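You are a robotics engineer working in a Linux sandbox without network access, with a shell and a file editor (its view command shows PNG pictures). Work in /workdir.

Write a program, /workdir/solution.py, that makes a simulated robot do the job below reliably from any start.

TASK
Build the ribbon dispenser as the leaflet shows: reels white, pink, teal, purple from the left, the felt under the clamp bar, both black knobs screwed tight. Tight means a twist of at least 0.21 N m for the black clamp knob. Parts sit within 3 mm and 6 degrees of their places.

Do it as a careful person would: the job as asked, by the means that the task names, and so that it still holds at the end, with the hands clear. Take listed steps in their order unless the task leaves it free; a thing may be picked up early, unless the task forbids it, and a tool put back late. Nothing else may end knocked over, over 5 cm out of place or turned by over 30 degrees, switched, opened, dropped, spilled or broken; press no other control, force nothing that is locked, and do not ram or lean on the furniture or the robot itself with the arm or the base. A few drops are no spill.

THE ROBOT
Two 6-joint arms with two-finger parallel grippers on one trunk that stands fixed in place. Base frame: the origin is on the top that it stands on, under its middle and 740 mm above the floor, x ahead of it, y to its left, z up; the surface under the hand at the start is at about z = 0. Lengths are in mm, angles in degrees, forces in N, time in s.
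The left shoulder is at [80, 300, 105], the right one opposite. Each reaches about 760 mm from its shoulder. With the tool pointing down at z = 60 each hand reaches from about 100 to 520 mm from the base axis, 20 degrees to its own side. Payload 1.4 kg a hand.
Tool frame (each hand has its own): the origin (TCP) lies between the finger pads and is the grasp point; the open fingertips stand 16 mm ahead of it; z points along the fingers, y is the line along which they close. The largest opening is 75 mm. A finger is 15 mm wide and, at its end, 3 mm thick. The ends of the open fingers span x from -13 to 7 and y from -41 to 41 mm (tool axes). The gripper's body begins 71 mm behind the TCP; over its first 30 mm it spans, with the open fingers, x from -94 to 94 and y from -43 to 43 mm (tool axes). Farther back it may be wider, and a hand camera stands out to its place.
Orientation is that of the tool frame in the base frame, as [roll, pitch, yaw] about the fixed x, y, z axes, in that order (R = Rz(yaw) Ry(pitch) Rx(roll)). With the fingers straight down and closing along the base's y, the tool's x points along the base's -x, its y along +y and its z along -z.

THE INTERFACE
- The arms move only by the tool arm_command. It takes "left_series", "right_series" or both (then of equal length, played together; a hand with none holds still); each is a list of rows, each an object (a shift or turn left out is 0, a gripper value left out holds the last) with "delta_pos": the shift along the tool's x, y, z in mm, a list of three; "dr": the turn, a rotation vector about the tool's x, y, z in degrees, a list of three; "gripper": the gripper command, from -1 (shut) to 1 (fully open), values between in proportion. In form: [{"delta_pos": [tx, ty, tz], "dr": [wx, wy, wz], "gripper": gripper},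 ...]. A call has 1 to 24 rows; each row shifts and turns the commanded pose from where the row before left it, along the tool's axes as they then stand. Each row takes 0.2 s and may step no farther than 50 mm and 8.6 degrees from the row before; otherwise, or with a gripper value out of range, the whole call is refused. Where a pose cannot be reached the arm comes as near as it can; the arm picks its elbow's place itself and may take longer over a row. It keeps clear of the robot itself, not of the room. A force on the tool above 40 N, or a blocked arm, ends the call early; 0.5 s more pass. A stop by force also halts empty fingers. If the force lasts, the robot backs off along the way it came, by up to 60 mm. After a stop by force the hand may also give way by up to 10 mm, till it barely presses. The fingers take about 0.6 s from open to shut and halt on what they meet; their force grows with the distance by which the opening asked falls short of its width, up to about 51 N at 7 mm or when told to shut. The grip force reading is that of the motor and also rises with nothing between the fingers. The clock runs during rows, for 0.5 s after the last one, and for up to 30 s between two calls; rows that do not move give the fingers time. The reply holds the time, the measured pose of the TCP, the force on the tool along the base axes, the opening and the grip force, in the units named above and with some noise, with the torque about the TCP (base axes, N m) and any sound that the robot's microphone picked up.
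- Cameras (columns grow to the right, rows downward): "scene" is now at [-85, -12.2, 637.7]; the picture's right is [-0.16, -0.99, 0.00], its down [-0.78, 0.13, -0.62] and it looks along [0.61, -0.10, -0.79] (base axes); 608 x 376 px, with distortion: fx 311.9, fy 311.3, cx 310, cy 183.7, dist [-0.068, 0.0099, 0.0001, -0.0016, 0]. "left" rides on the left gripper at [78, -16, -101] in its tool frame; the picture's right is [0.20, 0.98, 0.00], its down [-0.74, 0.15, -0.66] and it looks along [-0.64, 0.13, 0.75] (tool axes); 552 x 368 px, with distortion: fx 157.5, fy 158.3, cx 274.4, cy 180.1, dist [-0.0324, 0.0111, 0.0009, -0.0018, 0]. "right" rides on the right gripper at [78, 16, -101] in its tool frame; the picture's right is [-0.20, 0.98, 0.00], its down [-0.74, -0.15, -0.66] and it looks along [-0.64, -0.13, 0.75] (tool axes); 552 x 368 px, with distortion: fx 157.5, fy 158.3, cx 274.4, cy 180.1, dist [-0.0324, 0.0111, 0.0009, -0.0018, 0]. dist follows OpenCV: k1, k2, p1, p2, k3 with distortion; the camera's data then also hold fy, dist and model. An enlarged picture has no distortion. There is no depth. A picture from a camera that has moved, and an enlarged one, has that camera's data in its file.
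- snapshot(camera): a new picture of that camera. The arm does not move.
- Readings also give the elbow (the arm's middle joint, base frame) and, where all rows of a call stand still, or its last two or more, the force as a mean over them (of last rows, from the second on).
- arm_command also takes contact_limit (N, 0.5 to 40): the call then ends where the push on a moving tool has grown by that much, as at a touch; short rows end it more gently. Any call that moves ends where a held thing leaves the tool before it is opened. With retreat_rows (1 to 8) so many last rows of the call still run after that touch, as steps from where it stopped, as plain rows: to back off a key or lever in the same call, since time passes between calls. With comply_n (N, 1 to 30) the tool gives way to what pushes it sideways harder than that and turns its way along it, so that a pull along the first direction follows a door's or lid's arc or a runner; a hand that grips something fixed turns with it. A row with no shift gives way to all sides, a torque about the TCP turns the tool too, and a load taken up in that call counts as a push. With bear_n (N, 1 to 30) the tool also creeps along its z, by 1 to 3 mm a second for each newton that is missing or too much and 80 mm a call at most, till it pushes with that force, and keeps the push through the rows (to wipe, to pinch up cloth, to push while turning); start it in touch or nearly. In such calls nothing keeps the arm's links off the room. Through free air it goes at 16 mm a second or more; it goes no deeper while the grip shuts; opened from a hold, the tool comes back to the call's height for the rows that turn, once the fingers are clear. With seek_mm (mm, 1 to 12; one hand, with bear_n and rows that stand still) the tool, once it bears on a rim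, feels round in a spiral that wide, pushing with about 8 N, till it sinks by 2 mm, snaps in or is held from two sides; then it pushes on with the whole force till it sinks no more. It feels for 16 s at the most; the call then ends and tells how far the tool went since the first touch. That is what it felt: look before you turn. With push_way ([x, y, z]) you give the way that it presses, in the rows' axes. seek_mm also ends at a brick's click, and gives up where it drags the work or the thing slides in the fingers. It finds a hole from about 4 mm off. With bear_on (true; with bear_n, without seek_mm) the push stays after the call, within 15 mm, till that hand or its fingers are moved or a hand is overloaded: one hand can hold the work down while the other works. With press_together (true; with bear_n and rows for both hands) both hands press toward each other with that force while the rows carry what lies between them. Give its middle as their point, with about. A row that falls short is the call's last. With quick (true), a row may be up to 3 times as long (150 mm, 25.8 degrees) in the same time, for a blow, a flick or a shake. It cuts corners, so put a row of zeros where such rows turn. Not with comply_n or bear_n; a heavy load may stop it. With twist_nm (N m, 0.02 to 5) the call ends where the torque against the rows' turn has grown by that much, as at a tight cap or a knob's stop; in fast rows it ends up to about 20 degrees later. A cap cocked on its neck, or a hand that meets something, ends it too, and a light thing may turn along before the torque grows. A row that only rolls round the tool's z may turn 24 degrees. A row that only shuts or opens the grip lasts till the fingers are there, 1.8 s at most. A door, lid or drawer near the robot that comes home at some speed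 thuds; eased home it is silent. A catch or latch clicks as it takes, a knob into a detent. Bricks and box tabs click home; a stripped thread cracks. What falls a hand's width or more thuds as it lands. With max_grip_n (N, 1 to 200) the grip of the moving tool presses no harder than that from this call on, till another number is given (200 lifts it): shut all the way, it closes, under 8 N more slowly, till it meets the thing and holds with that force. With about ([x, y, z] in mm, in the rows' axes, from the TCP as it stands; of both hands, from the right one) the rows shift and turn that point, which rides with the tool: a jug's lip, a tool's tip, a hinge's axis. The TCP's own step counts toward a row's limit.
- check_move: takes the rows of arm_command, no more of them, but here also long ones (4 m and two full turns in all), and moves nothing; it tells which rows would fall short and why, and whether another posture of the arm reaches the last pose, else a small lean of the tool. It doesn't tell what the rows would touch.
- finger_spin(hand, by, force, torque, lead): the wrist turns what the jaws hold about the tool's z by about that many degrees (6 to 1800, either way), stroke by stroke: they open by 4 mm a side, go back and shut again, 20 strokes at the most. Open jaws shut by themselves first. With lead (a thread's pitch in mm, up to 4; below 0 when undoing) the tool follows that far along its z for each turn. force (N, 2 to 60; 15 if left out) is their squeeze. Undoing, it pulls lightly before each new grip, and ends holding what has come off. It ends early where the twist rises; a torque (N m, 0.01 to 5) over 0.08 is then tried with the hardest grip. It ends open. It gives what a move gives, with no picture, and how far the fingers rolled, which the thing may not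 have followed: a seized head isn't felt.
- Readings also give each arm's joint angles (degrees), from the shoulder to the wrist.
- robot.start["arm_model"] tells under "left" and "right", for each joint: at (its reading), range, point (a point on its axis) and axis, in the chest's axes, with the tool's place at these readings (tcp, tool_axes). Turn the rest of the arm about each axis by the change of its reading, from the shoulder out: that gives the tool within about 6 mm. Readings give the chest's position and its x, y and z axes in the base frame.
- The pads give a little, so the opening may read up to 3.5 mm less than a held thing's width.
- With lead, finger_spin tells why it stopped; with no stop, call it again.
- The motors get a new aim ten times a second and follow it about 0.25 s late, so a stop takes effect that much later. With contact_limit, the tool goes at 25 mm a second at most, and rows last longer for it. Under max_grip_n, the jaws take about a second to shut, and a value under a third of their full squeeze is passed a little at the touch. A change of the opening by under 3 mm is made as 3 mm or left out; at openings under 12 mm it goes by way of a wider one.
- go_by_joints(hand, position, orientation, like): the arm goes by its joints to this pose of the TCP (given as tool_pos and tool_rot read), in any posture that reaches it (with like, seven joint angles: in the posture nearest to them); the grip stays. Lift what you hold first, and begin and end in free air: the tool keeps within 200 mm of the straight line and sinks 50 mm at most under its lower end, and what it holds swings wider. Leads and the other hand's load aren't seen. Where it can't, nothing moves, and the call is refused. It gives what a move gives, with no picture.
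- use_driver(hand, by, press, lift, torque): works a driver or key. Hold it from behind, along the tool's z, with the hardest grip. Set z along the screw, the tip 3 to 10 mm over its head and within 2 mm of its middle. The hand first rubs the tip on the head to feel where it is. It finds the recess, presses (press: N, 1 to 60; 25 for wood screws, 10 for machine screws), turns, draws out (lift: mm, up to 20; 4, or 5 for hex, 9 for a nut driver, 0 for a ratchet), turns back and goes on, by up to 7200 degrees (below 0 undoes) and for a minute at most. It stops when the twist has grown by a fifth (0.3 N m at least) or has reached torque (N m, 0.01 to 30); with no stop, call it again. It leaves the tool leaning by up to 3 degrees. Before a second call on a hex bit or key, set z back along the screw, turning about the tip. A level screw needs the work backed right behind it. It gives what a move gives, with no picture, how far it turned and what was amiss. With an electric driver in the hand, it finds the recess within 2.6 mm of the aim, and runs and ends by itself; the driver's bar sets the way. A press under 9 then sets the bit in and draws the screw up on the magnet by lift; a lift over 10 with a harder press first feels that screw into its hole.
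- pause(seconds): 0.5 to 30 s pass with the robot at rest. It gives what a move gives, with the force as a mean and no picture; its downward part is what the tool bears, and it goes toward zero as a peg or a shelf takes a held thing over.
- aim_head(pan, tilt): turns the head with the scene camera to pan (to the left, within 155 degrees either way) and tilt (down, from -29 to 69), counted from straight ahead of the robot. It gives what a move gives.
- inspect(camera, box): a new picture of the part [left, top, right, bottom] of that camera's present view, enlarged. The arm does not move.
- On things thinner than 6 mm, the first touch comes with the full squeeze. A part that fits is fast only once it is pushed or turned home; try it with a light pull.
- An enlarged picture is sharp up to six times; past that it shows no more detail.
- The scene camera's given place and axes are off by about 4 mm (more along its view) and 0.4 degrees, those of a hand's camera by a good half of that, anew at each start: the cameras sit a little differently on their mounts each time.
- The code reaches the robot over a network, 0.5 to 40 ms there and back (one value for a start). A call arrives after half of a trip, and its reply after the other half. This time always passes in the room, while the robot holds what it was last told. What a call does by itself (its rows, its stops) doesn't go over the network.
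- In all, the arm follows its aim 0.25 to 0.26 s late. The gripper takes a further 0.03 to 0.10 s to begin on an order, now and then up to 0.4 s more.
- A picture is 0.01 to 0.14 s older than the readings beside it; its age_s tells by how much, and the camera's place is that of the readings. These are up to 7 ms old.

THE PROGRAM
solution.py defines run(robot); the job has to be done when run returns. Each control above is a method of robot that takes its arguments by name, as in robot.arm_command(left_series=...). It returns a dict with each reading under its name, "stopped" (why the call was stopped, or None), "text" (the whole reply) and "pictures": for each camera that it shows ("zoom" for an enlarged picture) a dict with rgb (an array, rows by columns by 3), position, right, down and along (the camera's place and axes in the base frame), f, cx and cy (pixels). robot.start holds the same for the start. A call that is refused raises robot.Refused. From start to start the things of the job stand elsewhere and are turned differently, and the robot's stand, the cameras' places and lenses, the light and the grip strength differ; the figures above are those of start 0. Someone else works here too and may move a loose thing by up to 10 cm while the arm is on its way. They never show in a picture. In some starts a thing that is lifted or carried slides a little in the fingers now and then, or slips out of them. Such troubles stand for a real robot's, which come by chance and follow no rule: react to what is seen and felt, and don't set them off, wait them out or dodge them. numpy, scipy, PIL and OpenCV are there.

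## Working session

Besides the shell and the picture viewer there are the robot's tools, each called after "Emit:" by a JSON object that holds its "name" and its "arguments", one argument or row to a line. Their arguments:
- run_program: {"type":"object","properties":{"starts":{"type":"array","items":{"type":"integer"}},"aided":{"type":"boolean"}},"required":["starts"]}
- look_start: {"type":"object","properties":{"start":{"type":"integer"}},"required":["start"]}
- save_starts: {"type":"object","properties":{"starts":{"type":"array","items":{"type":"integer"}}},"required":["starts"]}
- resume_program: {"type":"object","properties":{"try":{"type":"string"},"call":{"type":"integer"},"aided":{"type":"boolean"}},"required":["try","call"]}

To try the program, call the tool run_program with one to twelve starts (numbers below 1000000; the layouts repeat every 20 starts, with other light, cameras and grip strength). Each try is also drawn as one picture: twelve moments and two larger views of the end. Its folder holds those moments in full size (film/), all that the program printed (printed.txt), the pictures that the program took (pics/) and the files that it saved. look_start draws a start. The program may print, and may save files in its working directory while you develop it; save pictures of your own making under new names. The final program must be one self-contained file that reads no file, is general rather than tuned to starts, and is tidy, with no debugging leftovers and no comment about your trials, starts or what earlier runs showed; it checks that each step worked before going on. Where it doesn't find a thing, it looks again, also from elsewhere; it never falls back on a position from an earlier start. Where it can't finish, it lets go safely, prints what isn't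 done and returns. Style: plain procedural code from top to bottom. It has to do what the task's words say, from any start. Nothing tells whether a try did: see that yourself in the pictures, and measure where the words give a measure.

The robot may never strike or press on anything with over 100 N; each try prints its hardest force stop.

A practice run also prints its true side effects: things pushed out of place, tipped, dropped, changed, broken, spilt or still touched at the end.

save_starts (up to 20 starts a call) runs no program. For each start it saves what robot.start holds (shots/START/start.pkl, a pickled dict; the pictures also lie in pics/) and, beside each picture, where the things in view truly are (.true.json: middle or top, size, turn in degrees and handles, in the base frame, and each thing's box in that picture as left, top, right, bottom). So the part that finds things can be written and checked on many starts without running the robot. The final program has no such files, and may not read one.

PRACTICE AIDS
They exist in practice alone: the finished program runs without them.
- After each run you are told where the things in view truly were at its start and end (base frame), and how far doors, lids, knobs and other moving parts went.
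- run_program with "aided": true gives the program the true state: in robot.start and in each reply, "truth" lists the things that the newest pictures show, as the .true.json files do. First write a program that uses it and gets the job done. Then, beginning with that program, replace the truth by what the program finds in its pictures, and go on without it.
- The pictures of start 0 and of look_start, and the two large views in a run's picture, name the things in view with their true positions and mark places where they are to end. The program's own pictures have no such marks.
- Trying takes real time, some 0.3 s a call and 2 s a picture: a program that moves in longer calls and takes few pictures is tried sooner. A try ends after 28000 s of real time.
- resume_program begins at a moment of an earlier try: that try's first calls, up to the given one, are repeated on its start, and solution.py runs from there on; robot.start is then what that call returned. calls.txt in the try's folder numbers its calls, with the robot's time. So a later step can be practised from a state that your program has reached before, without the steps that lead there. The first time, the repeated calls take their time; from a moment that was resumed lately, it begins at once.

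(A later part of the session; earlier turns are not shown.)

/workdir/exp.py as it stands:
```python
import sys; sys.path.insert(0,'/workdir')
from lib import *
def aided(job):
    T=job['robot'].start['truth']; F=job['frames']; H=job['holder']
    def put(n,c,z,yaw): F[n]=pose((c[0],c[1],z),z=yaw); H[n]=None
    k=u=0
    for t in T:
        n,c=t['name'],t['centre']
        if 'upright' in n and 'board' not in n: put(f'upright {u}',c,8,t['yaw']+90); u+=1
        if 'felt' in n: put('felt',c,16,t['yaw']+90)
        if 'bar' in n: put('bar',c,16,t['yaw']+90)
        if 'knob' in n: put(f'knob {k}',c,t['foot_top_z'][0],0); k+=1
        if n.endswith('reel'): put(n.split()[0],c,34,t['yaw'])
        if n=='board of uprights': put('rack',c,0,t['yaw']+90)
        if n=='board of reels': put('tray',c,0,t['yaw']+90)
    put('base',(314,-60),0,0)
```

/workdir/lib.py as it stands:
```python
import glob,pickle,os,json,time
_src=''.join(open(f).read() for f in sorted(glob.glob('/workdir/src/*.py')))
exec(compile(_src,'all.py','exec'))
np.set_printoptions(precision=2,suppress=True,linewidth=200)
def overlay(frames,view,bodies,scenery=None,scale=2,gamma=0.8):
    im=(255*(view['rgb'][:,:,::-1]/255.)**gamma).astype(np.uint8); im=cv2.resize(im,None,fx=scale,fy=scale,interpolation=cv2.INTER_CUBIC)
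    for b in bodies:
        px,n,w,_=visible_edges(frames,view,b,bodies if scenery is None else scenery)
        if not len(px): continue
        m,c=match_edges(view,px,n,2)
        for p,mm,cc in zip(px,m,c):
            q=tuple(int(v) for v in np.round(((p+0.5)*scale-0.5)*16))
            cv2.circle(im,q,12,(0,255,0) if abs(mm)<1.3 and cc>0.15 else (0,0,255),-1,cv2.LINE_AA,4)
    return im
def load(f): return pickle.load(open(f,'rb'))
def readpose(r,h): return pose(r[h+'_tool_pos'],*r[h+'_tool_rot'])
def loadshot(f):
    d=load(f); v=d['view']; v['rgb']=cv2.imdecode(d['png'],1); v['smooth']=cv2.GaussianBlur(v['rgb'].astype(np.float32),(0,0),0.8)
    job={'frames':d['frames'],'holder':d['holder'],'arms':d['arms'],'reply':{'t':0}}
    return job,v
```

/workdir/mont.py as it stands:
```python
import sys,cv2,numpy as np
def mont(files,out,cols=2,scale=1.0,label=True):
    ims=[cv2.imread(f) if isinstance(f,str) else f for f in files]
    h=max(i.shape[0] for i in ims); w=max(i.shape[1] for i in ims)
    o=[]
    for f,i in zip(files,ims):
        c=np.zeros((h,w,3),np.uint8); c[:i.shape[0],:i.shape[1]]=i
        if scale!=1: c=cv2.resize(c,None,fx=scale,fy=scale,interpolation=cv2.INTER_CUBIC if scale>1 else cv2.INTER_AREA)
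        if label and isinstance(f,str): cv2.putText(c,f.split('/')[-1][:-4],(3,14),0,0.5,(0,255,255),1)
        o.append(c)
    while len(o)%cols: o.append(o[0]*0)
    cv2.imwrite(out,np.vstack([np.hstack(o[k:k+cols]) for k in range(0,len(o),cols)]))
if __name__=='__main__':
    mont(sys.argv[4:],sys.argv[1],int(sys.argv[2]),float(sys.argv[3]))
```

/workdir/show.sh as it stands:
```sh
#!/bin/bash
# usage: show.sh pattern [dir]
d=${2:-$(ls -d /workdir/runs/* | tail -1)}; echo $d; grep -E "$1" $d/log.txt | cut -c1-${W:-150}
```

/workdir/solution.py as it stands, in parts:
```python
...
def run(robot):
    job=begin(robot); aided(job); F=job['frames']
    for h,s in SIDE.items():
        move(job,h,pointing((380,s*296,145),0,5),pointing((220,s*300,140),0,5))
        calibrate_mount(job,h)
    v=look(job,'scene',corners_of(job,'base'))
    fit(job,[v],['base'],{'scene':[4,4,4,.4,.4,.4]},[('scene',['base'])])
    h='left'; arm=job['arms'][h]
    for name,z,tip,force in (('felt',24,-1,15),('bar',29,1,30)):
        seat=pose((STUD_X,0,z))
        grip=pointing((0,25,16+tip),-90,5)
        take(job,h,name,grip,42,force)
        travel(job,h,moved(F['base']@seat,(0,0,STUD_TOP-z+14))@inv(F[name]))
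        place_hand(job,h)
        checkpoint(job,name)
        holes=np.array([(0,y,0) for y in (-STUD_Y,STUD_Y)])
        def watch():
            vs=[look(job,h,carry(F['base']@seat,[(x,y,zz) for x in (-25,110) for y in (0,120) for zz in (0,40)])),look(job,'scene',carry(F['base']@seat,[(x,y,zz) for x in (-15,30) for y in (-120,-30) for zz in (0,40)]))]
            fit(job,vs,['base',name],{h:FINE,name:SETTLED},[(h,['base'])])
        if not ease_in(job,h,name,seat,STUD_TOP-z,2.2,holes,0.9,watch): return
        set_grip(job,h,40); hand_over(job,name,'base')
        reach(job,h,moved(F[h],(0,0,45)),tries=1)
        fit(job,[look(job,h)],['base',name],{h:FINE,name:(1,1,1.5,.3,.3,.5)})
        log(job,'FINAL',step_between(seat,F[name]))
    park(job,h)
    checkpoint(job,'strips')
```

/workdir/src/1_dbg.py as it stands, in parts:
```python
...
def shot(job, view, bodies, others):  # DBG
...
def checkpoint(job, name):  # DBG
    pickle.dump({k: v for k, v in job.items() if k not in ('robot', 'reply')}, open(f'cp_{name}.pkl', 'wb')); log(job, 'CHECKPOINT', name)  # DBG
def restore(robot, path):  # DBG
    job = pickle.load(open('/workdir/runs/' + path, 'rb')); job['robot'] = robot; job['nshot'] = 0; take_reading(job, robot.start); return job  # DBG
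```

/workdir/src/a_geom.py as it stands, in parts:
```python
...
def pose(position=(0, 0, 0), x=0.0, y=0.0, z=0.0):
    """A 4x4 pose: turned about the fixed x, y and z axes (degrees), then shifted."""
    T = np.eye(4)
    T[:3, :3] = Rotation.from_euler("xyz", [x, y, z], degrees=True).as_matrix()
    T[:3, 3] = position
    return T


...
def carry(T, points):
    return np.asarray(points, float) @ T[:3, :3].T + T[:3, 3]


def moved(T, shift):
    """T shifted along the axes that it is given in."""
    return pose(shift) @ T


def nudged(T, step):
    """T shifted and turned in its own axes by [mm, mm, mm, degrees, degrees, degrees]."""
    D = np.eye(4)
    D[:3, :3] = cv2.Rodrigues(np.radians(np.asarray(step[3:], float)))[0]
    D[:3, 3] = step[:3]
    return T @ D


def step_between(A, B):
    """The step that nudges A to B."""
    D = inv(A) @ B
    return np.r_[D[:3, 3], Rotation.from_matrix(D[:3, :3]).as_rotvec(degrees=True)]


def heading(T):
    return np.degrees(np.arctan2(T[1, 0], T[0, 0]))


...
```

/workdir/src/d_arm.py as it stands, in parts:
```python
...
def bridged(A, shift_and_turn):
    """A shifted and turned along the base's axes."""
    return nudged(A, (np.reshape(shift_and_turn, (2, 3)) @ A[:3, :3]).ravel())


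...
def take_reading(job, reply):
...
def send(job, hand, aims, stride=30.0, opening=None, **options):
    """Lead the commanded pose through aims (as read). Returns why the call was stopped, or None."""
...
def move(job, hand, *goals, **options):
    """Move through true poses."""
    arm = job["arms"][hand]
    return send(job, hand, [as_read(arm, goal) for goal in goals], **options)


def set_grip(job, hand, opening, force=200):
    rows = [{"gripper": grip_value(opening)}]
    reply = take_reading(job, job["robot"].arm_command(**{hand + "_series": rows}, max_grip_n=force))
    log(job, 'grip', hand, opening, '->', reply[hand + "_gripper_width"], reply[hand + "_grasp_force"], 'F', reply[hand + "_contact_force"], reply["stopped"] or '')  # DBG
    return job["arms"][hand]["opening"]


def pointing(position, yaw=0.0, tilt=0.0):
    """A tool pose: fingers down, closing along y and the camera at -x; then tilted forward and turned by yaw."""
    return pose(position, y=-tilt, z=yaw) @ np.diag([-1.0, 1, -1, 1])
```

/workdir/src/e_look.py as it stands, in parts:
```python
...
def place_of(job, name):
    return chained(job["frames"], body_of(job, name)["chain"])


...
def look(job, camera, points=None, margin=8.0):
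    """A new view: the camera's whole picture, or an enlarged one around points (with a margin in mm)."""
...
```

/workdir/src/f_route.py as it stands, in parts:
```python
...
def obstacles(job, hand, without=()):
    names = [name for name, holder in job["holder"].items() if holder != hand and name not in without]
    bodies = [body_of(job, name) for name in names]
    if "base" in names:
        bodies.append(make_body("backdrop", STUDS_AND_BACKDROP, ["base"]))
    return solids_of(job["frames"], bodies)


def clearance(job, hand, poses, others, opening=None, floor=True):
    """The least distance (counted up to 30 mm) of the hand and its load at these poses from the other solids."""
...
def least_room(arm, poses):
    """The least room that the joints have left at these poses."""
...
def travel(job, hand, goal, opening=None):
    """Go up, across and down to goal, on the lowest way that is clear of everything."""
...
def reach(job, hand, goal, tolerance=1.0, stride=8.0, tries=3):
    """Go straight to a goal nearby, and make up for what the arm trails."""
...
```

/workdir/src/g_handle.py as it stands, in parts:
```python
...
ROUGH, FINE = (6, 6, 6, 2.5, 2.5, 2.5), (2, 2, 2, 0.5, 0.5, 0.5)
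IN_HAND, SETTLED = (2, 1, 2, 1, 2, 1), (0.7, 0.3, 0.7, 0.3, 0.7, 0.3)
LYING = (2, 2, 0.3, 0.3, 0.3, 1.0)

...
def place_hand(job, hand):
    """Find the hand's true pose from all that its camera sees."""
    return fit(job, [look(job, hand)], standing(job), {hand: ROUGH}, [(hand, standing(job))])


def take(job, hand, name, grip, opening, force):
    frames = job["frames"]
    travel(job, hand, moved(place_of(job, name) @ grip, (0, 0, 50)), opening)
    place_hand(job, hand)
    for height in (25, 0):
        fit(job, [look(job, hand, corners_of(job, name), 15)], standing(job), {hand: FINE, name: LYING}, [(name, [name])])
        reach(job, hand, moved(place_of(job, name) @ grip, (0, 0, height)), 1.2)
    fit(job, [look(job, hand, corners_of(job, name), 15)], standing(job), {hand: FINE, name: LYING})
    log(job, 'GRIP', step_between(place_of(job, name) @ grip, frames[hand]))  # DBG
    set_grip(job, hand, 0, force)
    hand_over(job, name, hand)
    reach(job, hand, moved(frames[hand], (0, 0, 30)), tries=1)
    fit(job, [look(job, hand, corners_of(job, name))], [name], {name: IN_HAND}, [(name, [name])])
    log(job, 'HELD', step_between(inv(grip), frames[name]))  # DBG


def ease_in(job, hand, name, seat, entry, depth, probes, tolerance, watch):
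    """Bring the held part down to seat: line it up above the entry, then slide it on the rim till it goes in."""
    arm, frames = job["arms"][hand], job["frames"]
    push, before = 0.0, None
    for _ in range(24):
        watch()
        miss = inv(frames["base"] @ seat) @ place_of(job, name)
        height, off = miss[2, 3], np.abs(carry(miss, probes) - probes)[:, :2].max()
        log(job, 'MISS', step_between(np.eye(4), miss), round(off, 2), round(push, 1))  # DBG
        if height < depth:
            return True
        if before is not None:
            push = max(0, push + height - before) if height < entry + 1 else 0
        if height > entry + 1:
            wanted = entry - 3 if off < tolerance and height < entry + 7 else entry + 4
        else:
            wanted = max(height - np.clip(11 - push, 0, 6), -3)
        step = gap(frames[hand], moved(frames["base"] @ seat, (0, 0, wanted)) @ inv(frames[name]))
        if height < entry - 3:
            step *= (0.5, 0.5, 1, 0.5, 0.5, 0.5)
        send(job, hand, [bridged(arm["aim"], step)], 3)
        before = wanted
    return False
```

```bash
cd /workdir; ./show.sh "travel|GRIP|HELD|MISS|FINAL|CHECK|grip"
```

```text
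/workdir/runs/013_start0
   4.5 travel left z 140 81 clear 30.0 room 10.1
  14.2 GRIP [ 0.64  0.05 -0.84 -0.36 -0.06  0.01]
  16.7 grip left 0 -> 21.3 13.0 F [0.4, 0.2, 1.7] 
  18.0 HELD [ 0.22 -0.52 -0.41 -0.23 -0.78 -0.05]
  18.0 travel left z 88 88 clear 21.3 room 15.0
  21.9 CHECKPOINT felt
  21.9 MISS [ 1.97  4.15 39.41  0.73 -0.    0.35] 4.16 0.0
  24.4 MISS [ 1.24  0.87 28.83  0.54 -0.05  0.04] 1.3 0.0
  25.7 MISS [ 0.25  0.27 26.46  0.53 -0.01  0.01] 0.27 0
  27.4 MISS [-0.27 -0.98 20.91 -0.06 -0.02  0.03] 0.98 0
  29.0 MISS [-0.33 -0.82 15.86 -0.2  -0.02  0.1 ] 0.82 0.4
  30.5 MISS [-0.42 -0.77 12.26 -0.31 -0.01  0.08] 0.77 1.4
  32.1 MISS [-0.59 -0.78  6.68 -0.65 -0.75 -0.02] 0.79 3.8
  33.6 MISS [-0.33 -0.8   5.47 -0.87 -1.1   0.02] 0.82 4.2
  35.0 MISS [-0.   -0.78  3.94 -0.8  -0.81  0.29] 0.79 9.0
  36.3 MISS [ 0.36 -0.78  2.93 -0.71 -0.4   0.41] 1.1 9.5
  37.7 MISS [ 0.47 -0.72  2.59 -0.88 -0.58  0.43] 1.24 10.0
  39.0 MISS [ 0.48 -0.75  2.6  -0.81 -0.25  0.43] 1.27 10.7
  40.3 MISS [ 0.59 -0.79  2.58 -0.68 -0.18  0.44] 1.39 11.0
  41.7 MISS [ 0.63 -0.8   2.63 -0.61 -0.08  0.41] 1.37 11.0
  43.0 MISS [ 0.69 -0.83  2.62 -0.54  0.01  0.42] 1.45 11.1
  44.4 MISS [ 0.72 -0.81  2.58 -0.52  0.06  0.42] 1.48 11.0
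  45.7 MISS [ 0.79 -0.79  2.52 -0.55  0.04  0.39] 1.5 11.0
  47.0 MISS [ 1.05 -0.82  2.6  -0.42  0.14  0.26] 1.53 10.9
  48.4 MISS [ 1.03 -0.82  2.61 -0.53  0.09  0.24] 1.46 11.1
  49.8 MISS [ 1.02 -0.8   2.57 -0.58  0.03  0.21] 1.41 11.1
  51.2 MISS [ 0.98 -0.8   2.7  -0.69 -0.02  0.18] 1.31 11.0
  52.5 MISS [ 1.04 -0.77  2.68 -0.44 -0.06  0.23] 1.46 11.2
  53.8 MISS [ 1.03 -0.76  2.66 -0.56 -0.12  0.22] 1.43 11.2
  55.2 MISS [ 1.08 -0.76  2.64 -0.37 -0.18  0.25] 1.53 11.1
```

```bash
cd /workdir; d=runs/013_start0; grep -E "send" $d/log.txt | tail -22 | head -12 | cut -c1-150; ls $d/o | tail -1; ls $d/film; python3 mont.py /tmp/a.png 2 1.3 $d/o/{022,023,056,057}.jpg
```

```text
  27.4 send left 3 at [258.99 -35.76  60.92] lag [-1.65 -0.55  1.24 -0.4   0.17 -0.06] F [5.6, -8.1, 1.9] w 21.3  
  29.0 send left 2 at [259.67 -34.98  54.87] lag [-2.01 -0.46  0.97 -0.27  0.18 -0.18] F [0.8, -0.6, 0.1] w 21.3  
  30.5 send left 2 at [259.09 -35.18  51.64] lag [-1.82 -0.08 -1.24 -0.07  0.28 -0.24] F [1.6, -3.2, 2.3] w 21.3  
  32.1 send left 2 at [259.4  -34.69  46.98] lag [-1.99 -0.14 -2.5   0.28  0.39 -0.29] F [-0.2, -0.3, 2.3] w 21.3  
  33.6 send left 2 at [259.1  -35.28  45.53] lag [-1.79  0.36 -7.11  0.6   0.77 -0.18] F [0.2, 0.5, 2.3] w 21.3  
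  35.0 send left 1 at [259.71 -34.59  44.34] lag [-2.17  0.14 -7.32  0.64  0.91 -0.34] F [-6.4, 8.2, 1.5] w 21.3  
  36.3 send left 1 at [258.87 -35.43  44.19] lag [-1.68  0.71 -7.98  0.65  0.82 -0.34] F [-0.1, -0.3, 2.7] w 21.3  
  37.7 send left 1 at [259.53 -35.19  43.84] lag [-1.81  1.   -8.47  1.    1.02 -0.54] F [-1.4, 2.1, 1.8] w 21.3  
  39.0 send left 1 at [259.22 -35.27  43.85] lag [-1.66  1.32 -8.31  1.14  0.91 -0.52] F [-2.8, 3.3, 2.4] w 21.3  
  40.3 send left 1 at [260.04 -35.02  43.96] lag [-2.27  1.38 -7.95  1.25  1.03 -0.73] F [-2.6, 4.0, 0.8] w 21.3  
  41.7 send left 1 at [259.16 -35.47  43.98] lag [-1.94  1.87 -7.66  1.3   0.92 -0.73] F [-5.9, 8.6, 1.0] w 21.3  
  43.0 send left 1 at [259.56 -35.62  44.15] lag [-1.96  2.48 -7.48  1.41  0.86 -0.83] F [-2.5, 3.7, 1.4] w 21.3  
057.pkl
00_0s.png
01_9s.png
02_14s.png
03_22s.png
04_27s.png
05_34s.png
06_34s.png
07_39s.png
08_44s.png
09_50s.png
10_55s.png
11_56s.png
```

View /tmp/a.png

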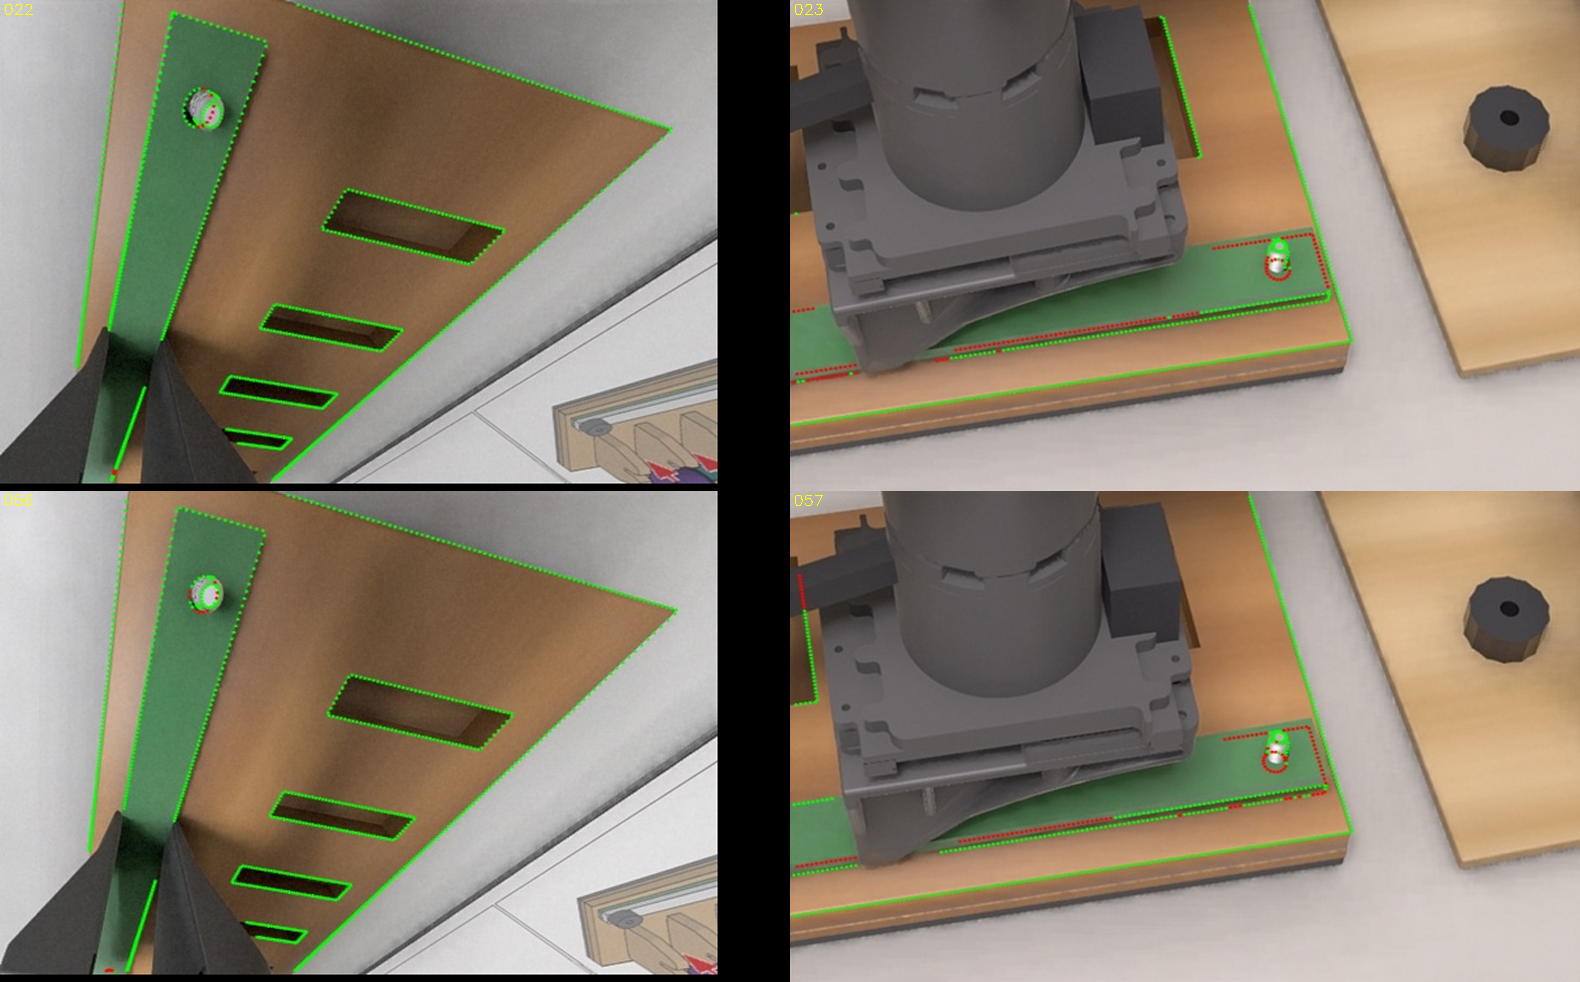

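```bash
cd /workdir; python3 - <<'E'
s=open('src/g_handle.py').read()
s=s.replace("IN_HAND, SETTLED = (2, 1, 2, 1, 2, 1), (0.7, 0.3, 0.7, 0.3, 0.7, 0.3)\n","")
s=s.replace('''def take(''','''def in_hand(job, name, scale=1.0):
    """How far a held part may have moved: mostly between the pads, and about the line along which they close."""
    closing = job["frames"][name][1, :3] ** 2
    return scale * np.r_[1.0 - 0.7 * closing, 0.3 + 0.9 * closing]


def take(''')
s=s.replace("{name: IN_HAND}","{name: in_hand(job, name, 2.5)}")
a=s.index('def ease_in')
s=s[:a]+'''def ease_in(job, hand, name, seat, entry, probes, tolerance, watch):
    """Line the held part up above the entry, and slide it on the rim till it goes in."""
    arm, frames = job["arms"][hand], job["frames"]
    push, wanted = 0.0, entry
    for _ in range(20):
        watch()
        miss = carry(inv(frames["base"] @ seat) @ place_of(job, name), probes) - probes
        height, off = miss[:, 2].max(), np.abs(miss[:, :2]).max()
        log(job, 'MISS', step_between(frames["base"] @ seat, place_of(job, name)), round(height, 2), round(off, 2), round(push, 1))  # DBG
        if height < entry - 3:
            return True
        if miss[:, 2].min() > entry + 1:
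            push, wanted = 0.0, entry - 3 if off < tolerance and height < entry + 7 else entry + 4
        else:
            push = max(0, push + miss[:, 2].mean() - wanted)
            wanted = miss[:, 2].mean() - np.clip(10 - push, 0, 5)
        step = gap(frames[hand], moved(frames["base"] @ seat, (0, 0, wanted)) @ inv(frames[name]))
        send(job, hand, [bridged(arm["aim"], step)], 3)
    return False


def sink(job, hand, depth, most=9.0):
    """Go straight down by depth, or till the hand has fallen behind by `most`. Returns how far it went."""
    arm, top, asked = job["arms"][hand], job["frames"][hand][2, 3], 0.0
    while True:
        went = top - job["frames"][hand][2, 3]
        if went >= depth or asked - went >= most - 1:
            log(job, 'SUNK', round(went, 1), 'of', round(depth, 1))  # DBG
            return went
        step = np.clip(min(depth - went, most - asked + went), 2, 7)
        send(job, hand, [moved(arm["aim"], (0, 0, -step))], 3)
        asked += step
'''
open('src/g_handle.py','w').write(s)
s=open('solution.py').read()
s=s.replace("{h:FINE,name:SETTLED},[(h,['base'])])","{h:FINE,name:in_hand(job,name)},[(h,['base']),(name,[name])])")
s=s.replace("STUD_TOP-z,2.2,holes,0.9,watch): return","STUD_TOP-z,holes,0.9,watch): return\n        sink(job,h,place_of(job,name)[2,3]-z-1,7)")
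s=s.replace("fit(job,[look(job,h)],['base',name],{h:FINE,name:(1,1,1.5,.3,.3,.5)})","F[name]=seat; fit(job,[look(job,h)],['base',name],{h:FINE,name:(1,1,1.5,.3,.3,.5)},[(h,['base'])])")
open('solution.py','w').write(s)
E
```

```text
(no output)
```

Emit:
{"name": "run_program", "arguments": {
  "starts": [0],
  "aided": true
}}

```text
start 0: the program ran to its end; ended at 67 s after 69 calls; force stops 0; side effects: none; picture: runs/014_start0/film.png
truly, at the start (base frame, mm): wooden upright middle [385.0, 336.0, 47.0], turned -90.0 degrees; wooden upright middle [385.0, 290.0, 47.0], turned -90.0 degrees; wooden upright middle [386.0, 244.0, 47.0], turned -90.0 degrees; wooden upright middle [386.0, 198.0, 47.0], turned -90.0 degrees; wooden upright middle [386.0, 152.0, 47.0], turned -90.0 degrees; white lace reel middle [383.0, -320.0, 34.0], turned 2.0 degrees; pink ribbon reel middle [287.0, -414.0, 34.0], turned 2.0 degrees; teal ribbon reel middle [387.0, -410.0, 34.0], turned 2.0 degrees; purple ribbon reel middle [283.0, -324.0, 34.0], turned 2.0 degrees; green felt strip middle [241.0, 244.0, 19.0], turned -90.0 degrees; silver clamp bar middle [296.0, 244.0, 20.0], turned -90.0 degrees; black clamp knob middle [314.0, -262.0, 15.0], turned -170.0 degrees; black clamp knob middle [408.0, -225.0, 15.0], turned -130.0 degrees; board of uprights middle [331.0, 244.0, 8.0], turned -90.0 degrees; board of reels middle [334.0, -342.0, 7.0], turned -88.0 degrees; small pink lace top middle [602.0, 277.0, 31.0], its own corners (two of the hem, then the upper outer ends) [[618.0, 350.0, 10.0], [666.0, 185.0, 2.0], [597.0, 252.0, 1.0], [583.0, 273.0, 1.0]], the middle of its top edge [662.0, 247.0, 2.0], 15% lying open
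truly, at the end (base frame, mm): wooden upright middle [385.0, 336.0, 47.0], turned -90.0 degrees; wooden upright middle [385.0, 290.0, 47.0], turned -90.0 degrees; wooden upright middle [386.0, 244.0, 47.0], turned -90.0 degrees; wooden upright middle [386.0, 198.0, 47.0], turned -90.0 degrees; wooden upright middle [386.0, 152.0, 47.0], turned -90.0 degrees; white lace reel middle [383.0, -320.0, 34.0], turned 2.0 degrees; pink ribbon reel middle [287.0, -414.0, 34.0], turned 2.0 degrees; teal ribbon reel middle [387.0, -410.0, 34.0], turned 2.0 degrees; purple ribbon reel middle [283.0, -324.0, 34.0], turned 2.0 degrees; green felt strip middle [260.0, -60.0, 27.0], turned -90.0 degrees; silver clamp bar middle [259.0, -60.0, 33.0], turned -90.0 degrees; black clamp knob middle [314.0, -262.0, 15.0], turned -170.0 degrees; black clamp knob middle [408.0, -225.0, 15.0], turned -130.0 degrees; board of reels middle [334.0, -342.0, 7.0], turned -88.0 degrees; board of uprights middle [331.0, 244.0, 8.0], turned -90.0 degrees; dispenser base middle [314.0, -60.0, 25.0], turned -90.0 degrees
```

```bash
cd /workdir; ./show.sh "travel|GRIP|HELD|MISS|FINAL|CHECK|grip|SUNK"; tail -2 $(ls -d runs/* | tail -1)/calls.txt
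```

```text
/workdir/runs/014_start0
   4.5 travel left z 140 81 clear 30.0 room 10.1
  13.8 GRIP [-0.04  0.54  0.17 -0.16  0.11 -0.07]
  16.3 grip left 0 -> 21.7 14.2 F [-1.3, 0.9, -0.2] 
  17.6 HELD [ 0.21 -0.96  2.37 -0.49 -0.38 -0.14]
  17.6 travel left z 87 87 clear 19.9 room 15.4
  21.5 CHECKPOINT felt
  21.5 MISS [ 1.66  5.1  39.25  0.86 -0.06  0.2 ] 40.81 5.12 0.0
  23.9 MISS [ 0.95 -0.28 28.68  0.47 -0.28  0.02] 29.53 0.98 0.0
  25.2 MISS [-0.41 -0.77 28.23  0.35  0.13  0.01] 28.87 0.77 0.0
  26.7 MISS [-0.38 -0.57 23.16 -0.43 -0.2   0.17] 23.94 0.7 0.0
  28.1 MISS [-0.46 -0.27 20.55 -0.48 -0.24  0.14] 21.42 0.72 0.2
  31.4 SUNK 8.8 of 19.6
  32.8 grip left 40 -> 40.7 0.1 F [-0.1, -0.7, 0.6] 
  34.5 FINAL [ 0.49 -0.27  0.3   0.    0.   -0.06]
  34.5 travel left z 80 83 clear 14.2 room 16.7
  44.8 GRIP [ 1.87 -0.24  1.39  0.18  0.11 -0.33]
  46.4 grip left 0 -> 21.7 29.6 F [1.0, -0.6, 0.1] 
  47.7 HELD [ 0.26 -1.08  0.91  0.05 -0.59 -0.17]
  47.7 travel left z 88 88 clear 21.0 room 15.7
  51.6 CHECKPOINT bar
  51.6 MISS [ 3.63  5.49 30.72  1.47  0.12  0.35] 33.39 5.52 0.0
  53.7 MISS [ 2.27  1.35 21.97  0.88 -0.18  0.25] 23.57 2.71 0.0
  55.2 MISS [-0.3   0.1  15.15  0.14 -0.26 -0.09] 15.4 0.46 0
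  59.5 SUNK 14.8 of 14.2
  60.5 grip left 40 -> 39.5 0.2 F [-2.5, 7.1, -1.0] 
  62.2 FINAL [-0.11 -0.5   0.06  0.   -0.01 -0.08]
  62.2 travel left z 86 150 clear 25.5 room 12.0
  67.4 CHECKPOINT strips
68 62.2 s snapshot
69 67.4 s arm_command
```

```bash
cd /workdir; cat > solution.py <<'E'
import sys; sys.path.insert(0,'/workdir')
from exp import *
def run(robot):
    job=restore(robot,'014_start0/cp_strips.pkl'); F=job['frames']; h='right'; arm=job['arms'][h]
    name='knob 0'; seat=pose((STUD_X,-STUD_Y,37))
    others=obstacles(job,h,[name,'tray'])
    for yaw in range(-90,91,30):
        g=pointing((0,0,19),yaw); T=place_of(job,name)@g
        log(job,'yaw',yaw,clearance(job,h,[T,moved(T,(0,0,30))],others,44,False),least_room(arm,[T,moved(T,(0,0,50))]),least_room(arm,[F['base']@seat@g]))
    grip=pointing((0,0,19),30)
    take(job,h,name,grip,44,25)
    travel(job,h,moved(F['base']@seat,(0,0,13+12))@inv(F[name]))
    place_hand(job,h)
    def watch():
        vs=[look(job,h,carry(F['base']@seat,[(x,y,zz) for x in (-30,90) for y in (-25,60) for zz in (-10,40)]))]
        fit(job,vs,['base',name,'bar'],{h:FINE,name:in_hand(job,name)},[(h,['base']),(name,[name])])
    probes=np.array([(0,0,0.)])
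    for k in range(8):
        watch(); miss=step_between(F['base']@seat,place_of(job,name)); log(job,'MISS',miss)
        if np.abs(miss[:2]).max()<0.7 and miss[2]<19: break
        send(job,h,[bridged(arm['aim'],gap(F[h],moved(F['base']@seat,(0,0,16))@inv(F[name])))],3)
    sink(job,h,10,6)
    watch(); log(job,'MISS',step_between(F['base']@seat,place_of(job,name)))
    checkpoint(job,'onstud')
    for k in range(2):
        r=take_reading(job,robot.finger_spin(hand=h,by=720,force=15,lead=1.0))
        log(job,'SPIN',r['text'][:600].replace('\n',' | ')); log(job,'AT',gap(F['base']@seat@grip,F[h]),arm['opening'])
        place_hand(job,h)
        v=look(job,h,carry(F['base']@seat,[(0,0,0),(0,0,26)]),25); shot(job,v,[],[])
        v=look(job,'scene',carry(F['base']@seat,[(0,0,0),(0,0,26)]),25); shot(job,v,[],[])
E
```

```text
(no output)
```

Emit:
{"name": "resume_program", "arguments": {
  "try": "014_start0",
  "call": 69
}}

```text
start 0: the program ran to its end; ended at 225 s after 30 calls; force stops 0; side effects: none; picture: runs/015_start0/film.png
truly, at the start (base frame, mm): wooden upright middle [385.0, 336.0, 47.0], turned -90.0 degrees; wooden upright middle [385.0, 290.0, 47.0], turned -90.0 degrees; wooden upright middle [386.0, 244.0, 47.0], turned -90.0 degrees; wooden upright middle [386.0, 198.0, 47.0], turned -90.0 degrees; wooden upright middle [386.0, 152.0, 47.0], turned -90.0 degrees; white lace reel middle [383.0, -320.0, 34.0], turned 2.0 degrees; pink ribbon reel middle [287.0, -414.0, 34.0], turned 2.0 degrees; teal ribbon reel middle [387.0, -410.0, 34.0], turned 2.0 degrees; purple ribbon reel middle [283.0, -324.0, 34.0], turned 2.0 degrees; green felt strip middle [241.0, 244.0, 19.0], turned -90.0 degrees; silver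 clamp bar middle [296.0, 244.0, 20.0], turned -90.0 degrees; black clamp knob middle [314.0, -262.0, 15.0], turned -170.0 degrees; black clamp knob middle [408.0, -225.0, 15.0], turned -130.0 degrees; board of uprights middle [331.0, 244.0, 8.0], turned -90.0 degrees; board of reels middle [334.0, -342.0, 7.0], turned -88.0 degrees; small pink lace top middle [602.0, 277.0, 31.0], its own corners (two of the hem, then the upper outer ends) [[618.0, 350.0, 10.0], [666.0, 185.0, 2.0], [597.0, 252.0, 1.0], [583.0, 273.0, 1.0]], the middle of its top edge [662.0, 247.0, 2.0], 15% lying open
truly, at the end (base frame, mm): wooden upright middle [385.0, 336.0, 47.0], turned -90.0 degrees; wooden upright middle [385.0, 290.0, 47.0], turned -90.0 degrees; wooden upright middle [386.0, 244.0, 47.0], turned -90.0 degrees; wooden upright middle [386.0, 198.0, 47.0], turned -90.0 degrees; wooden upright middle [386.0, 152.0, 47.0], turned -90.0 degrees; white lace reel middle [383.0, -320.0, 34.0], turned 2.0 degrees; pink ribbon reel middle [287.0, -414.0, 34.0], turned 2.0 degrees; teal ribbon reel middle [387.0, -410.0, 34.0], turned 2.0 degrees; purple ribbon reel middle [283.0, -324.0, 34.0], turned 2.0 degrees; green felt strip middle [261.0, -60.0, 27.0], turned -90.0 degrees; silver clamp bar middle [260.0, -61.0, 33.0], turned -90.0 degrees; black clamp knob middle [261.0, -164.0, 49.0], turned 90.0 degrees; black clamp knob middle [408.0, -225.0, 15.0], turned -130.0 degrees; dispenser base middle [315.0, -60.0, 25.0], turned -90.0 degrees; board of reels middle [334.0, -342.0, 7.0], turned -88.0 degrees; board of uprights middle [331.0, 244.0, 8.0], turned -90.0 degrees
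```

```bash
cd /workdir; W=700 ./show.sh "yaw|travel|GRIP|HELD|MISS|FINAL|CHECK|grip|SUNK|SPIN|AT"; d=$(ls -d runs/* | tail -1); tail -12 $d/calls.txt; ls $d/o | tail -1
```

```text
/workdir/runs/015_start0
  67.4 yaw -90 -9.0207112913792 23.5360966877535 3.309339373958821
  67.4 yaw -60 -1.5386171348182671 23.570283856037776 28.366889349597216
  67.4 yaw -30 9.362070389699312 23.320787260590308 28.529522157104395
  67.4 yaw 0 4.268558891544842 23.121777232231423 28.393252214344415
  67.4 yaw 30 16.0 23.18384258340423 28.276762741149966
  67.4 yaw 60 16.0 23.443823530095102 28.347631595813965
  67.4 yaw 90 29.448482384566063 23.60806425673465 28.507952685505593
  67.4 travel right z 138 77 clear 19.3 room 10.7
  75.2 GRIP [-0.66  0.25  1.35 -0.12  0.09 -0.21]
  76.9 grip right 0 -> 25.5 23.6 F [3.1, 1.4, 1.1] 
  78.2 HELD [ 0.1   0.24  3.    0.34  0.04 -0.01]
  78.2 travel right z 82 82 clear 15.6 room 21.7
  80.6 MISS [-1.05 -5.21 25.63 -0.17 -0.18  0.18]
  82.9 MISS [-0.3  -0.24 15.03 -0.04  0.18  0.14]
  86.6 SUNK 9.1 of 10
  86.6 MISS [ 0.55 -0.07  5.73 -0.04 -0.08  0.18]
  86.6 CHECKPOINT onstud
 146.0 SPIN t: 146.0 | left_tool_pos: [201.9, 440.9, 157.1] | left_tool_rot: [178.3, 12.4, -179.5] | left_contact_force: [0.5, 0.4, -0.1] | left_mean force: [0.04, -0.68, -0.15] | left_moment: [0.03, 0.01, 0.0] | left_gripper_width: 39.5 | left_grasp_force: 0.1 | left_joint angles: [-42.3, -17.6, 0.0, 111.1, 76.0, 83.1, -41.1] | left_elbow: [16.0, 259.9, 357.1] | right_tool_pos: [258.9, -159.6, 55.8] | right_tool_rot: [179.2, -1.0, 88.0] | right_contact_force: [1.0, 0.7, -0.2] | right_mean force: [0.55, 0.86, 0.18] | right_moment: [0.04, 0.08, 0.03] | right_gripper_width: 74.9 | right_grasp_force: 0.0 | right_joint angles: [25.7, -10.4, 0
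 146.0 AT [   0.43   -1.79   -3.36   -1.1     1.37 -124.82] 74.9
 224.6 SPIN t: 224.6 | left_tool_pos: [201.9, 440.9, 157.0] | left_tool_rot: [178.3, 12.4, -179.5] | left_contact_force: [0.0, -1.0, 0.2] | left_mean force: [-0.09, -0.48, -0.19] | left_moment: [0.06, 0.0, 0.0] | left_gripper_width: 39.5 | left_grasp_force: 0.1 | left_joint angles: [-42.4, -17.6, 0.0, 111.1, 76.1, 83.0, -41.1] | left_elbow: [16.0, 259.9, 357.1] | right_tool_pos: [259.7, -164.1, 63.1] | right_tool_rot: [-179.2, -2.2, 86.0] | right_contact_force: [-1.8, 0.1, -0.5] | right_mean force: [-2.1, -0.12, -0.37] | right_moment: [-0.01, 0.05, 0.03] | right_gripper_width: 74.9 | right_grasp_force: 0.0 | right_joint angles: [23.3, -10
 224.6 AT [   1.39   -6.57    2.77   -1.66    3.45 -126.82] 74.9
88 85.1 s arm_command
89 85.8 s arm_command
90 86.6 s arm_command
91 86.6 s inspect
92 146.0 s finger_spin
93 146.0 s snapshot
94 146.5 s inspect
95 146.6 s inspect
96 224.6 s finger_spin
97 224.6 s snapshot
98 225.1 s inspect
99 225.1 s inspect
015.pkl
```

```bash
cd /workdir; d=runs/015_start0; python3 mont.py /tmp/a.png 3 1.0 $d/o/{004,005,007,009,011,012,013,014,015}.jpg
```

```text
(no output)
```

View /tmp/a.png

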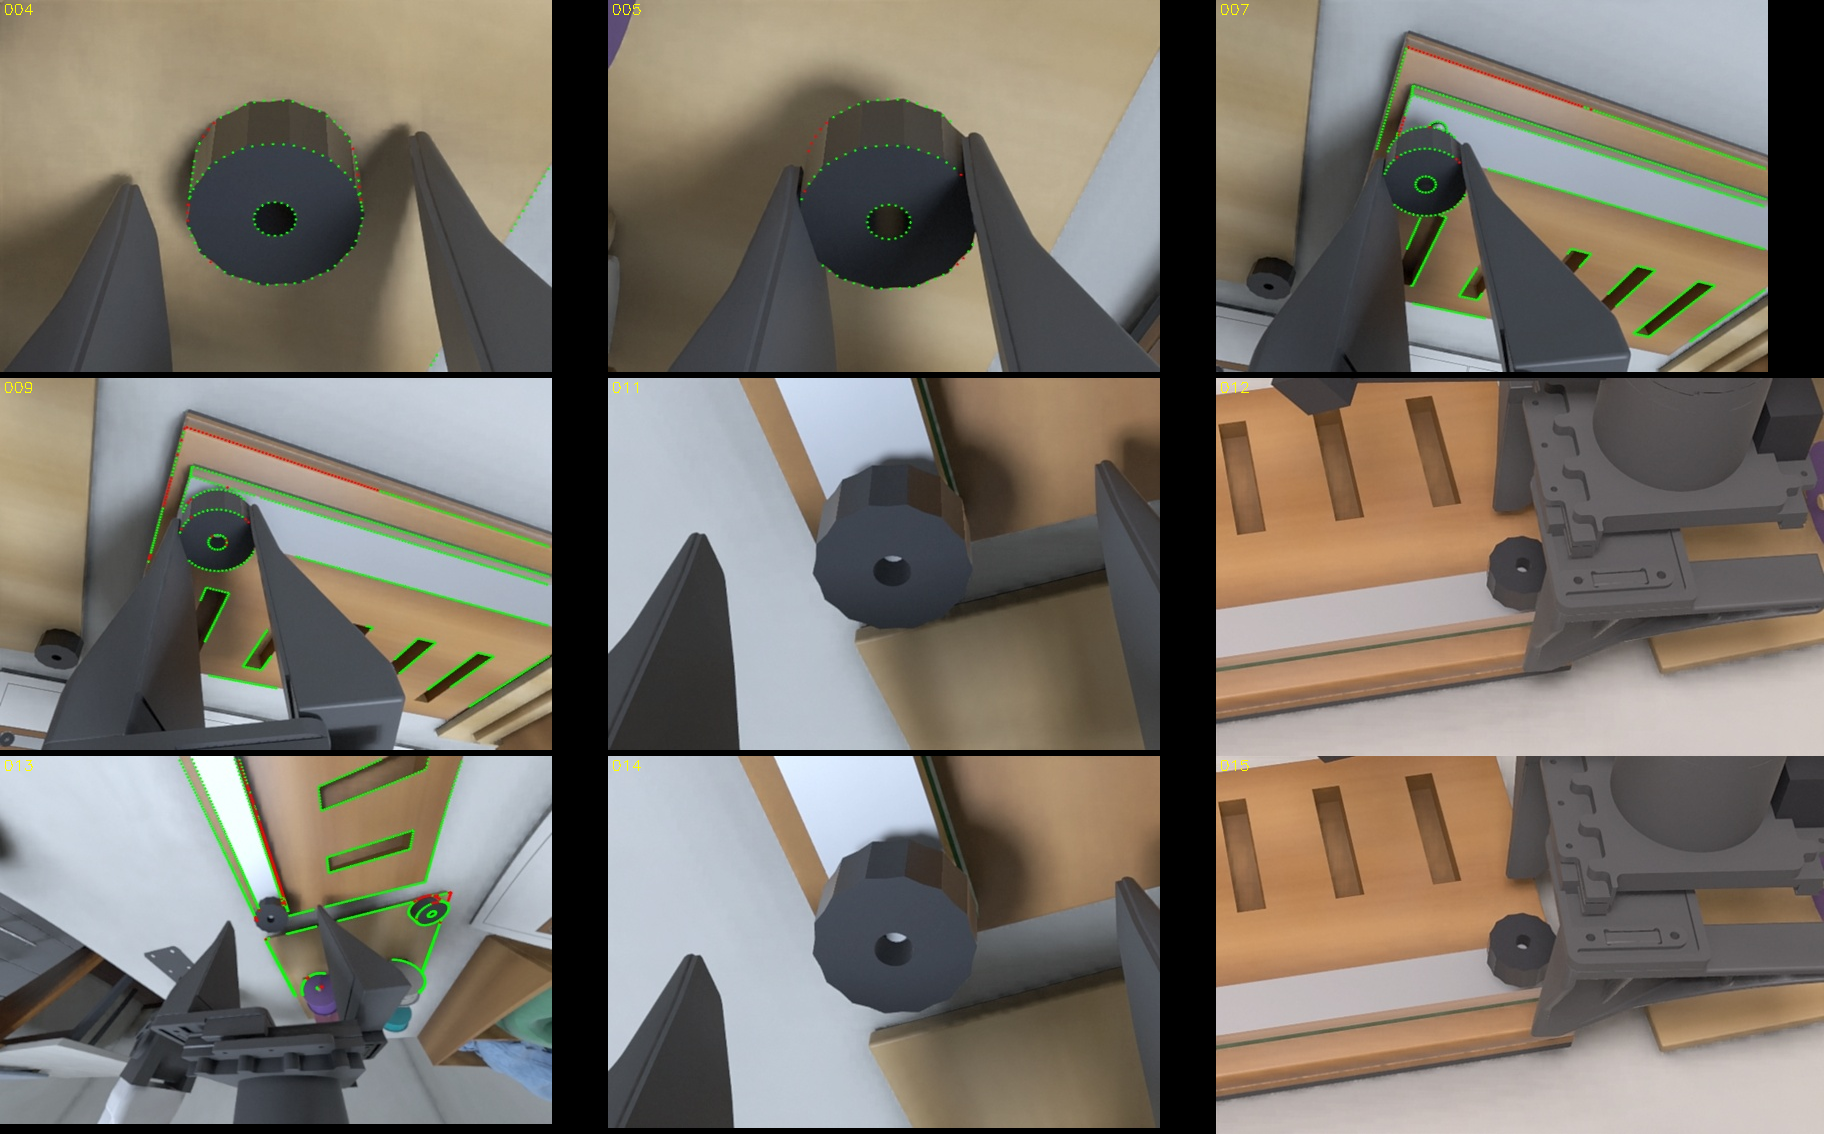

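```bash
cd /workdir; cat >> exp.py <<'E'
def truth(job,word,cam='scene'):
    r=job['robot'].snapshot(camera=cam)
    return [(t['name'][:12],np.round(t['centre'],1).tolist(),t.get('yaw'),t.get('foot_top_z')) for t in r['truth'] if word in t['name']]
def extra(r): return ' | '.join(l for l in r['text'].split('\n') if not l.startswith(('left_','right_','chest','head','t:','truth')))[:500]
E
cat > solution.py <<'E'
import sys; sys.path.insert(0,'/workdir')
from exp import *
def run(robot):
    job=restore(robot,'015_start0/cp_onstud.pkl'); F=job['frames']; h='right'; arm=job['arms'][h]
    name='knob 0'; seat=pose((STUD_X,-STUD_Y,37))
    log(job,'T',truth(job,'knob',h))
    r=take_reading(job,robot.finger_spin(hand=h,by=100,force=15,lead=1.0))
    log(job,'SPIN',extra(r)); log(job,'T',truth(job,'knob',h), gap(F['base']@seat,F[h])[:3], heading(F[h]))
    r=take_reading(job,robot.finger_spin(hand=h,by=360,force=15,lead=1.0))
    log(job,'SPIN',extra(r)); log(job,'T',truth(job,'knob',h), gap(F['base']@seat,F[h])[:3], heading(F[h]))
    arm['aim']=arm['read']
    def at(yaw,z): return F['base']@seat@pointing((0,0,z),yaw)
    for k in range(3):
        move(job,h,at(0,30),at(80,30),opening=40); place_hand(job,h); reach(job,h,at(80,24))
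        set_grip(job,h,0,25)
        log(job,'T',truth(job,'knob',h), gap(F['base']@seat,F[h])[:3], heading(F[h]))
        send(job,h,[moved(arm['aim'],(0,0,-5))])
        for j in range(2):
            send(job,h,[nudged(arm['aim'],np.array([0,0,0,0,0,75.]))])
            log(job,'T',truth(job,'knob',h), gap(F['base']@seat,F[h])[:3], heading(F[h]),job['reply']['right_moment'],extra(job['reply']))
        set_grip(job,h,40)
E
```

```text
(no output)
```

Emit:
{"name": "resume_program", "arguments": {
  "try": "015_start0",
  "call": 91,
  "aided": true
}}

```text
start 0: the program ran to its end; ended at 214 s after 41 calls; force stops 0; side effects: none; picture: runs/016_start0/film.png
truly, at the start (base frame, mm): wooden upright middle [385.0, 336.0, 47.0], turned -90.0 degrees; wooden upright middle [385.0, 290.0, 47.0], turned -90.0 degrees; wooden upright middle [386.0, 244.0, 47.0], turned -90.0 degrees; wooden upright middle [386.0, 198.0, 47.0], turned -90.0 degrees; wooden upright middle [386.0, 152.0, 47.0], turned -90.0 degrees; white lace reel middle [383.0, -320.0, 34.0], turned 2.0 degrees; pink ribbon reel middle [287.0, -414.0, 34.0], turned 2.0 degrees; teal ribbon reel middle [387.0, -410.0, 34.0], turned 2.0 degrees; purple ribbon reel middle [283.0, -324.0, 34.0], turned 2.0 degrees; green felt strip middle [241.0, 244.0, 19.0], turned -90.0 degrees; silver clamp bar middle [296.0, 244.0, 20.0], turned -90.0 degrees; black clamp knob middle [314.0, -262.0, 15.0], turned -170.0 degrees; black clamp knob middle [408.0, -225.0, 15.0], turned -130.0 degrees; board of uprights middle [331.0, 244.0, 8.0], turned -90.0 degrees; board of reels middle [334.0, -342.0, 7.0], turned -88.0 degrees; small pink lace top middle [602.0, 277.0, 31.0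], its own corners (two of the hem, then the upper outer ends) [[618.0, 350.0, 10.0], [666.0, 185.0, 2.0], [597.0, 252.0, 1.0], [583.0, 273.0, 1.0]], the middle of its top edge [662.0, 247.0, 2.0], 15% lying open
truly, at the end (base frame, mm): wooden upright middle [385.0, 336.0, 47.0], turned -90.0 degrees; wooden upright middle [385.0, 290.0, 47.0], turned -90.0 degrees; wooden upright middle [386.0, 244.0, 47.0], turned -90.0 degrees; wooden upright middle [386.0, 198.0, 47.0], turned -90.0 degrees; wooden upright middle [386.0, 152.0, 47.0], turned -90.0 degrees; white lace reel middle [383.0, -320.0, 34.0], turned 2.0 degrees; pink ribbon reel middle [287.0, -414.0, 34.0], turned 2.0 degrees; teal ribbon reel middle [387.0, -410.0, 34.0], turned 2.0 degrees; purple ribbon reel middle [283.0, -324.0, 34.0], turned 2.0 degrees; green felt strip middle [260.0, -60.0, 27.0], turned -90.0 degrees; silver clamp bar middle [259.0, -60.0, 33.0], turned -90.0 degrees; black clamp knob middle [260.0, -164.0, 48.0], turned 0.0 degrees; black clamp knob middle [408.0, -225.0, 15.0], turned -130.0 degrees; dispenser base middle [314.0, -60.0, 25.0], turned -90.0 degrees; board of reels middle [334.0, -342.0, 7.0], turned -88.0 degrees; board of uprights middle [331.0, 244.0, 8.0], turned -90.0 degrees
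```

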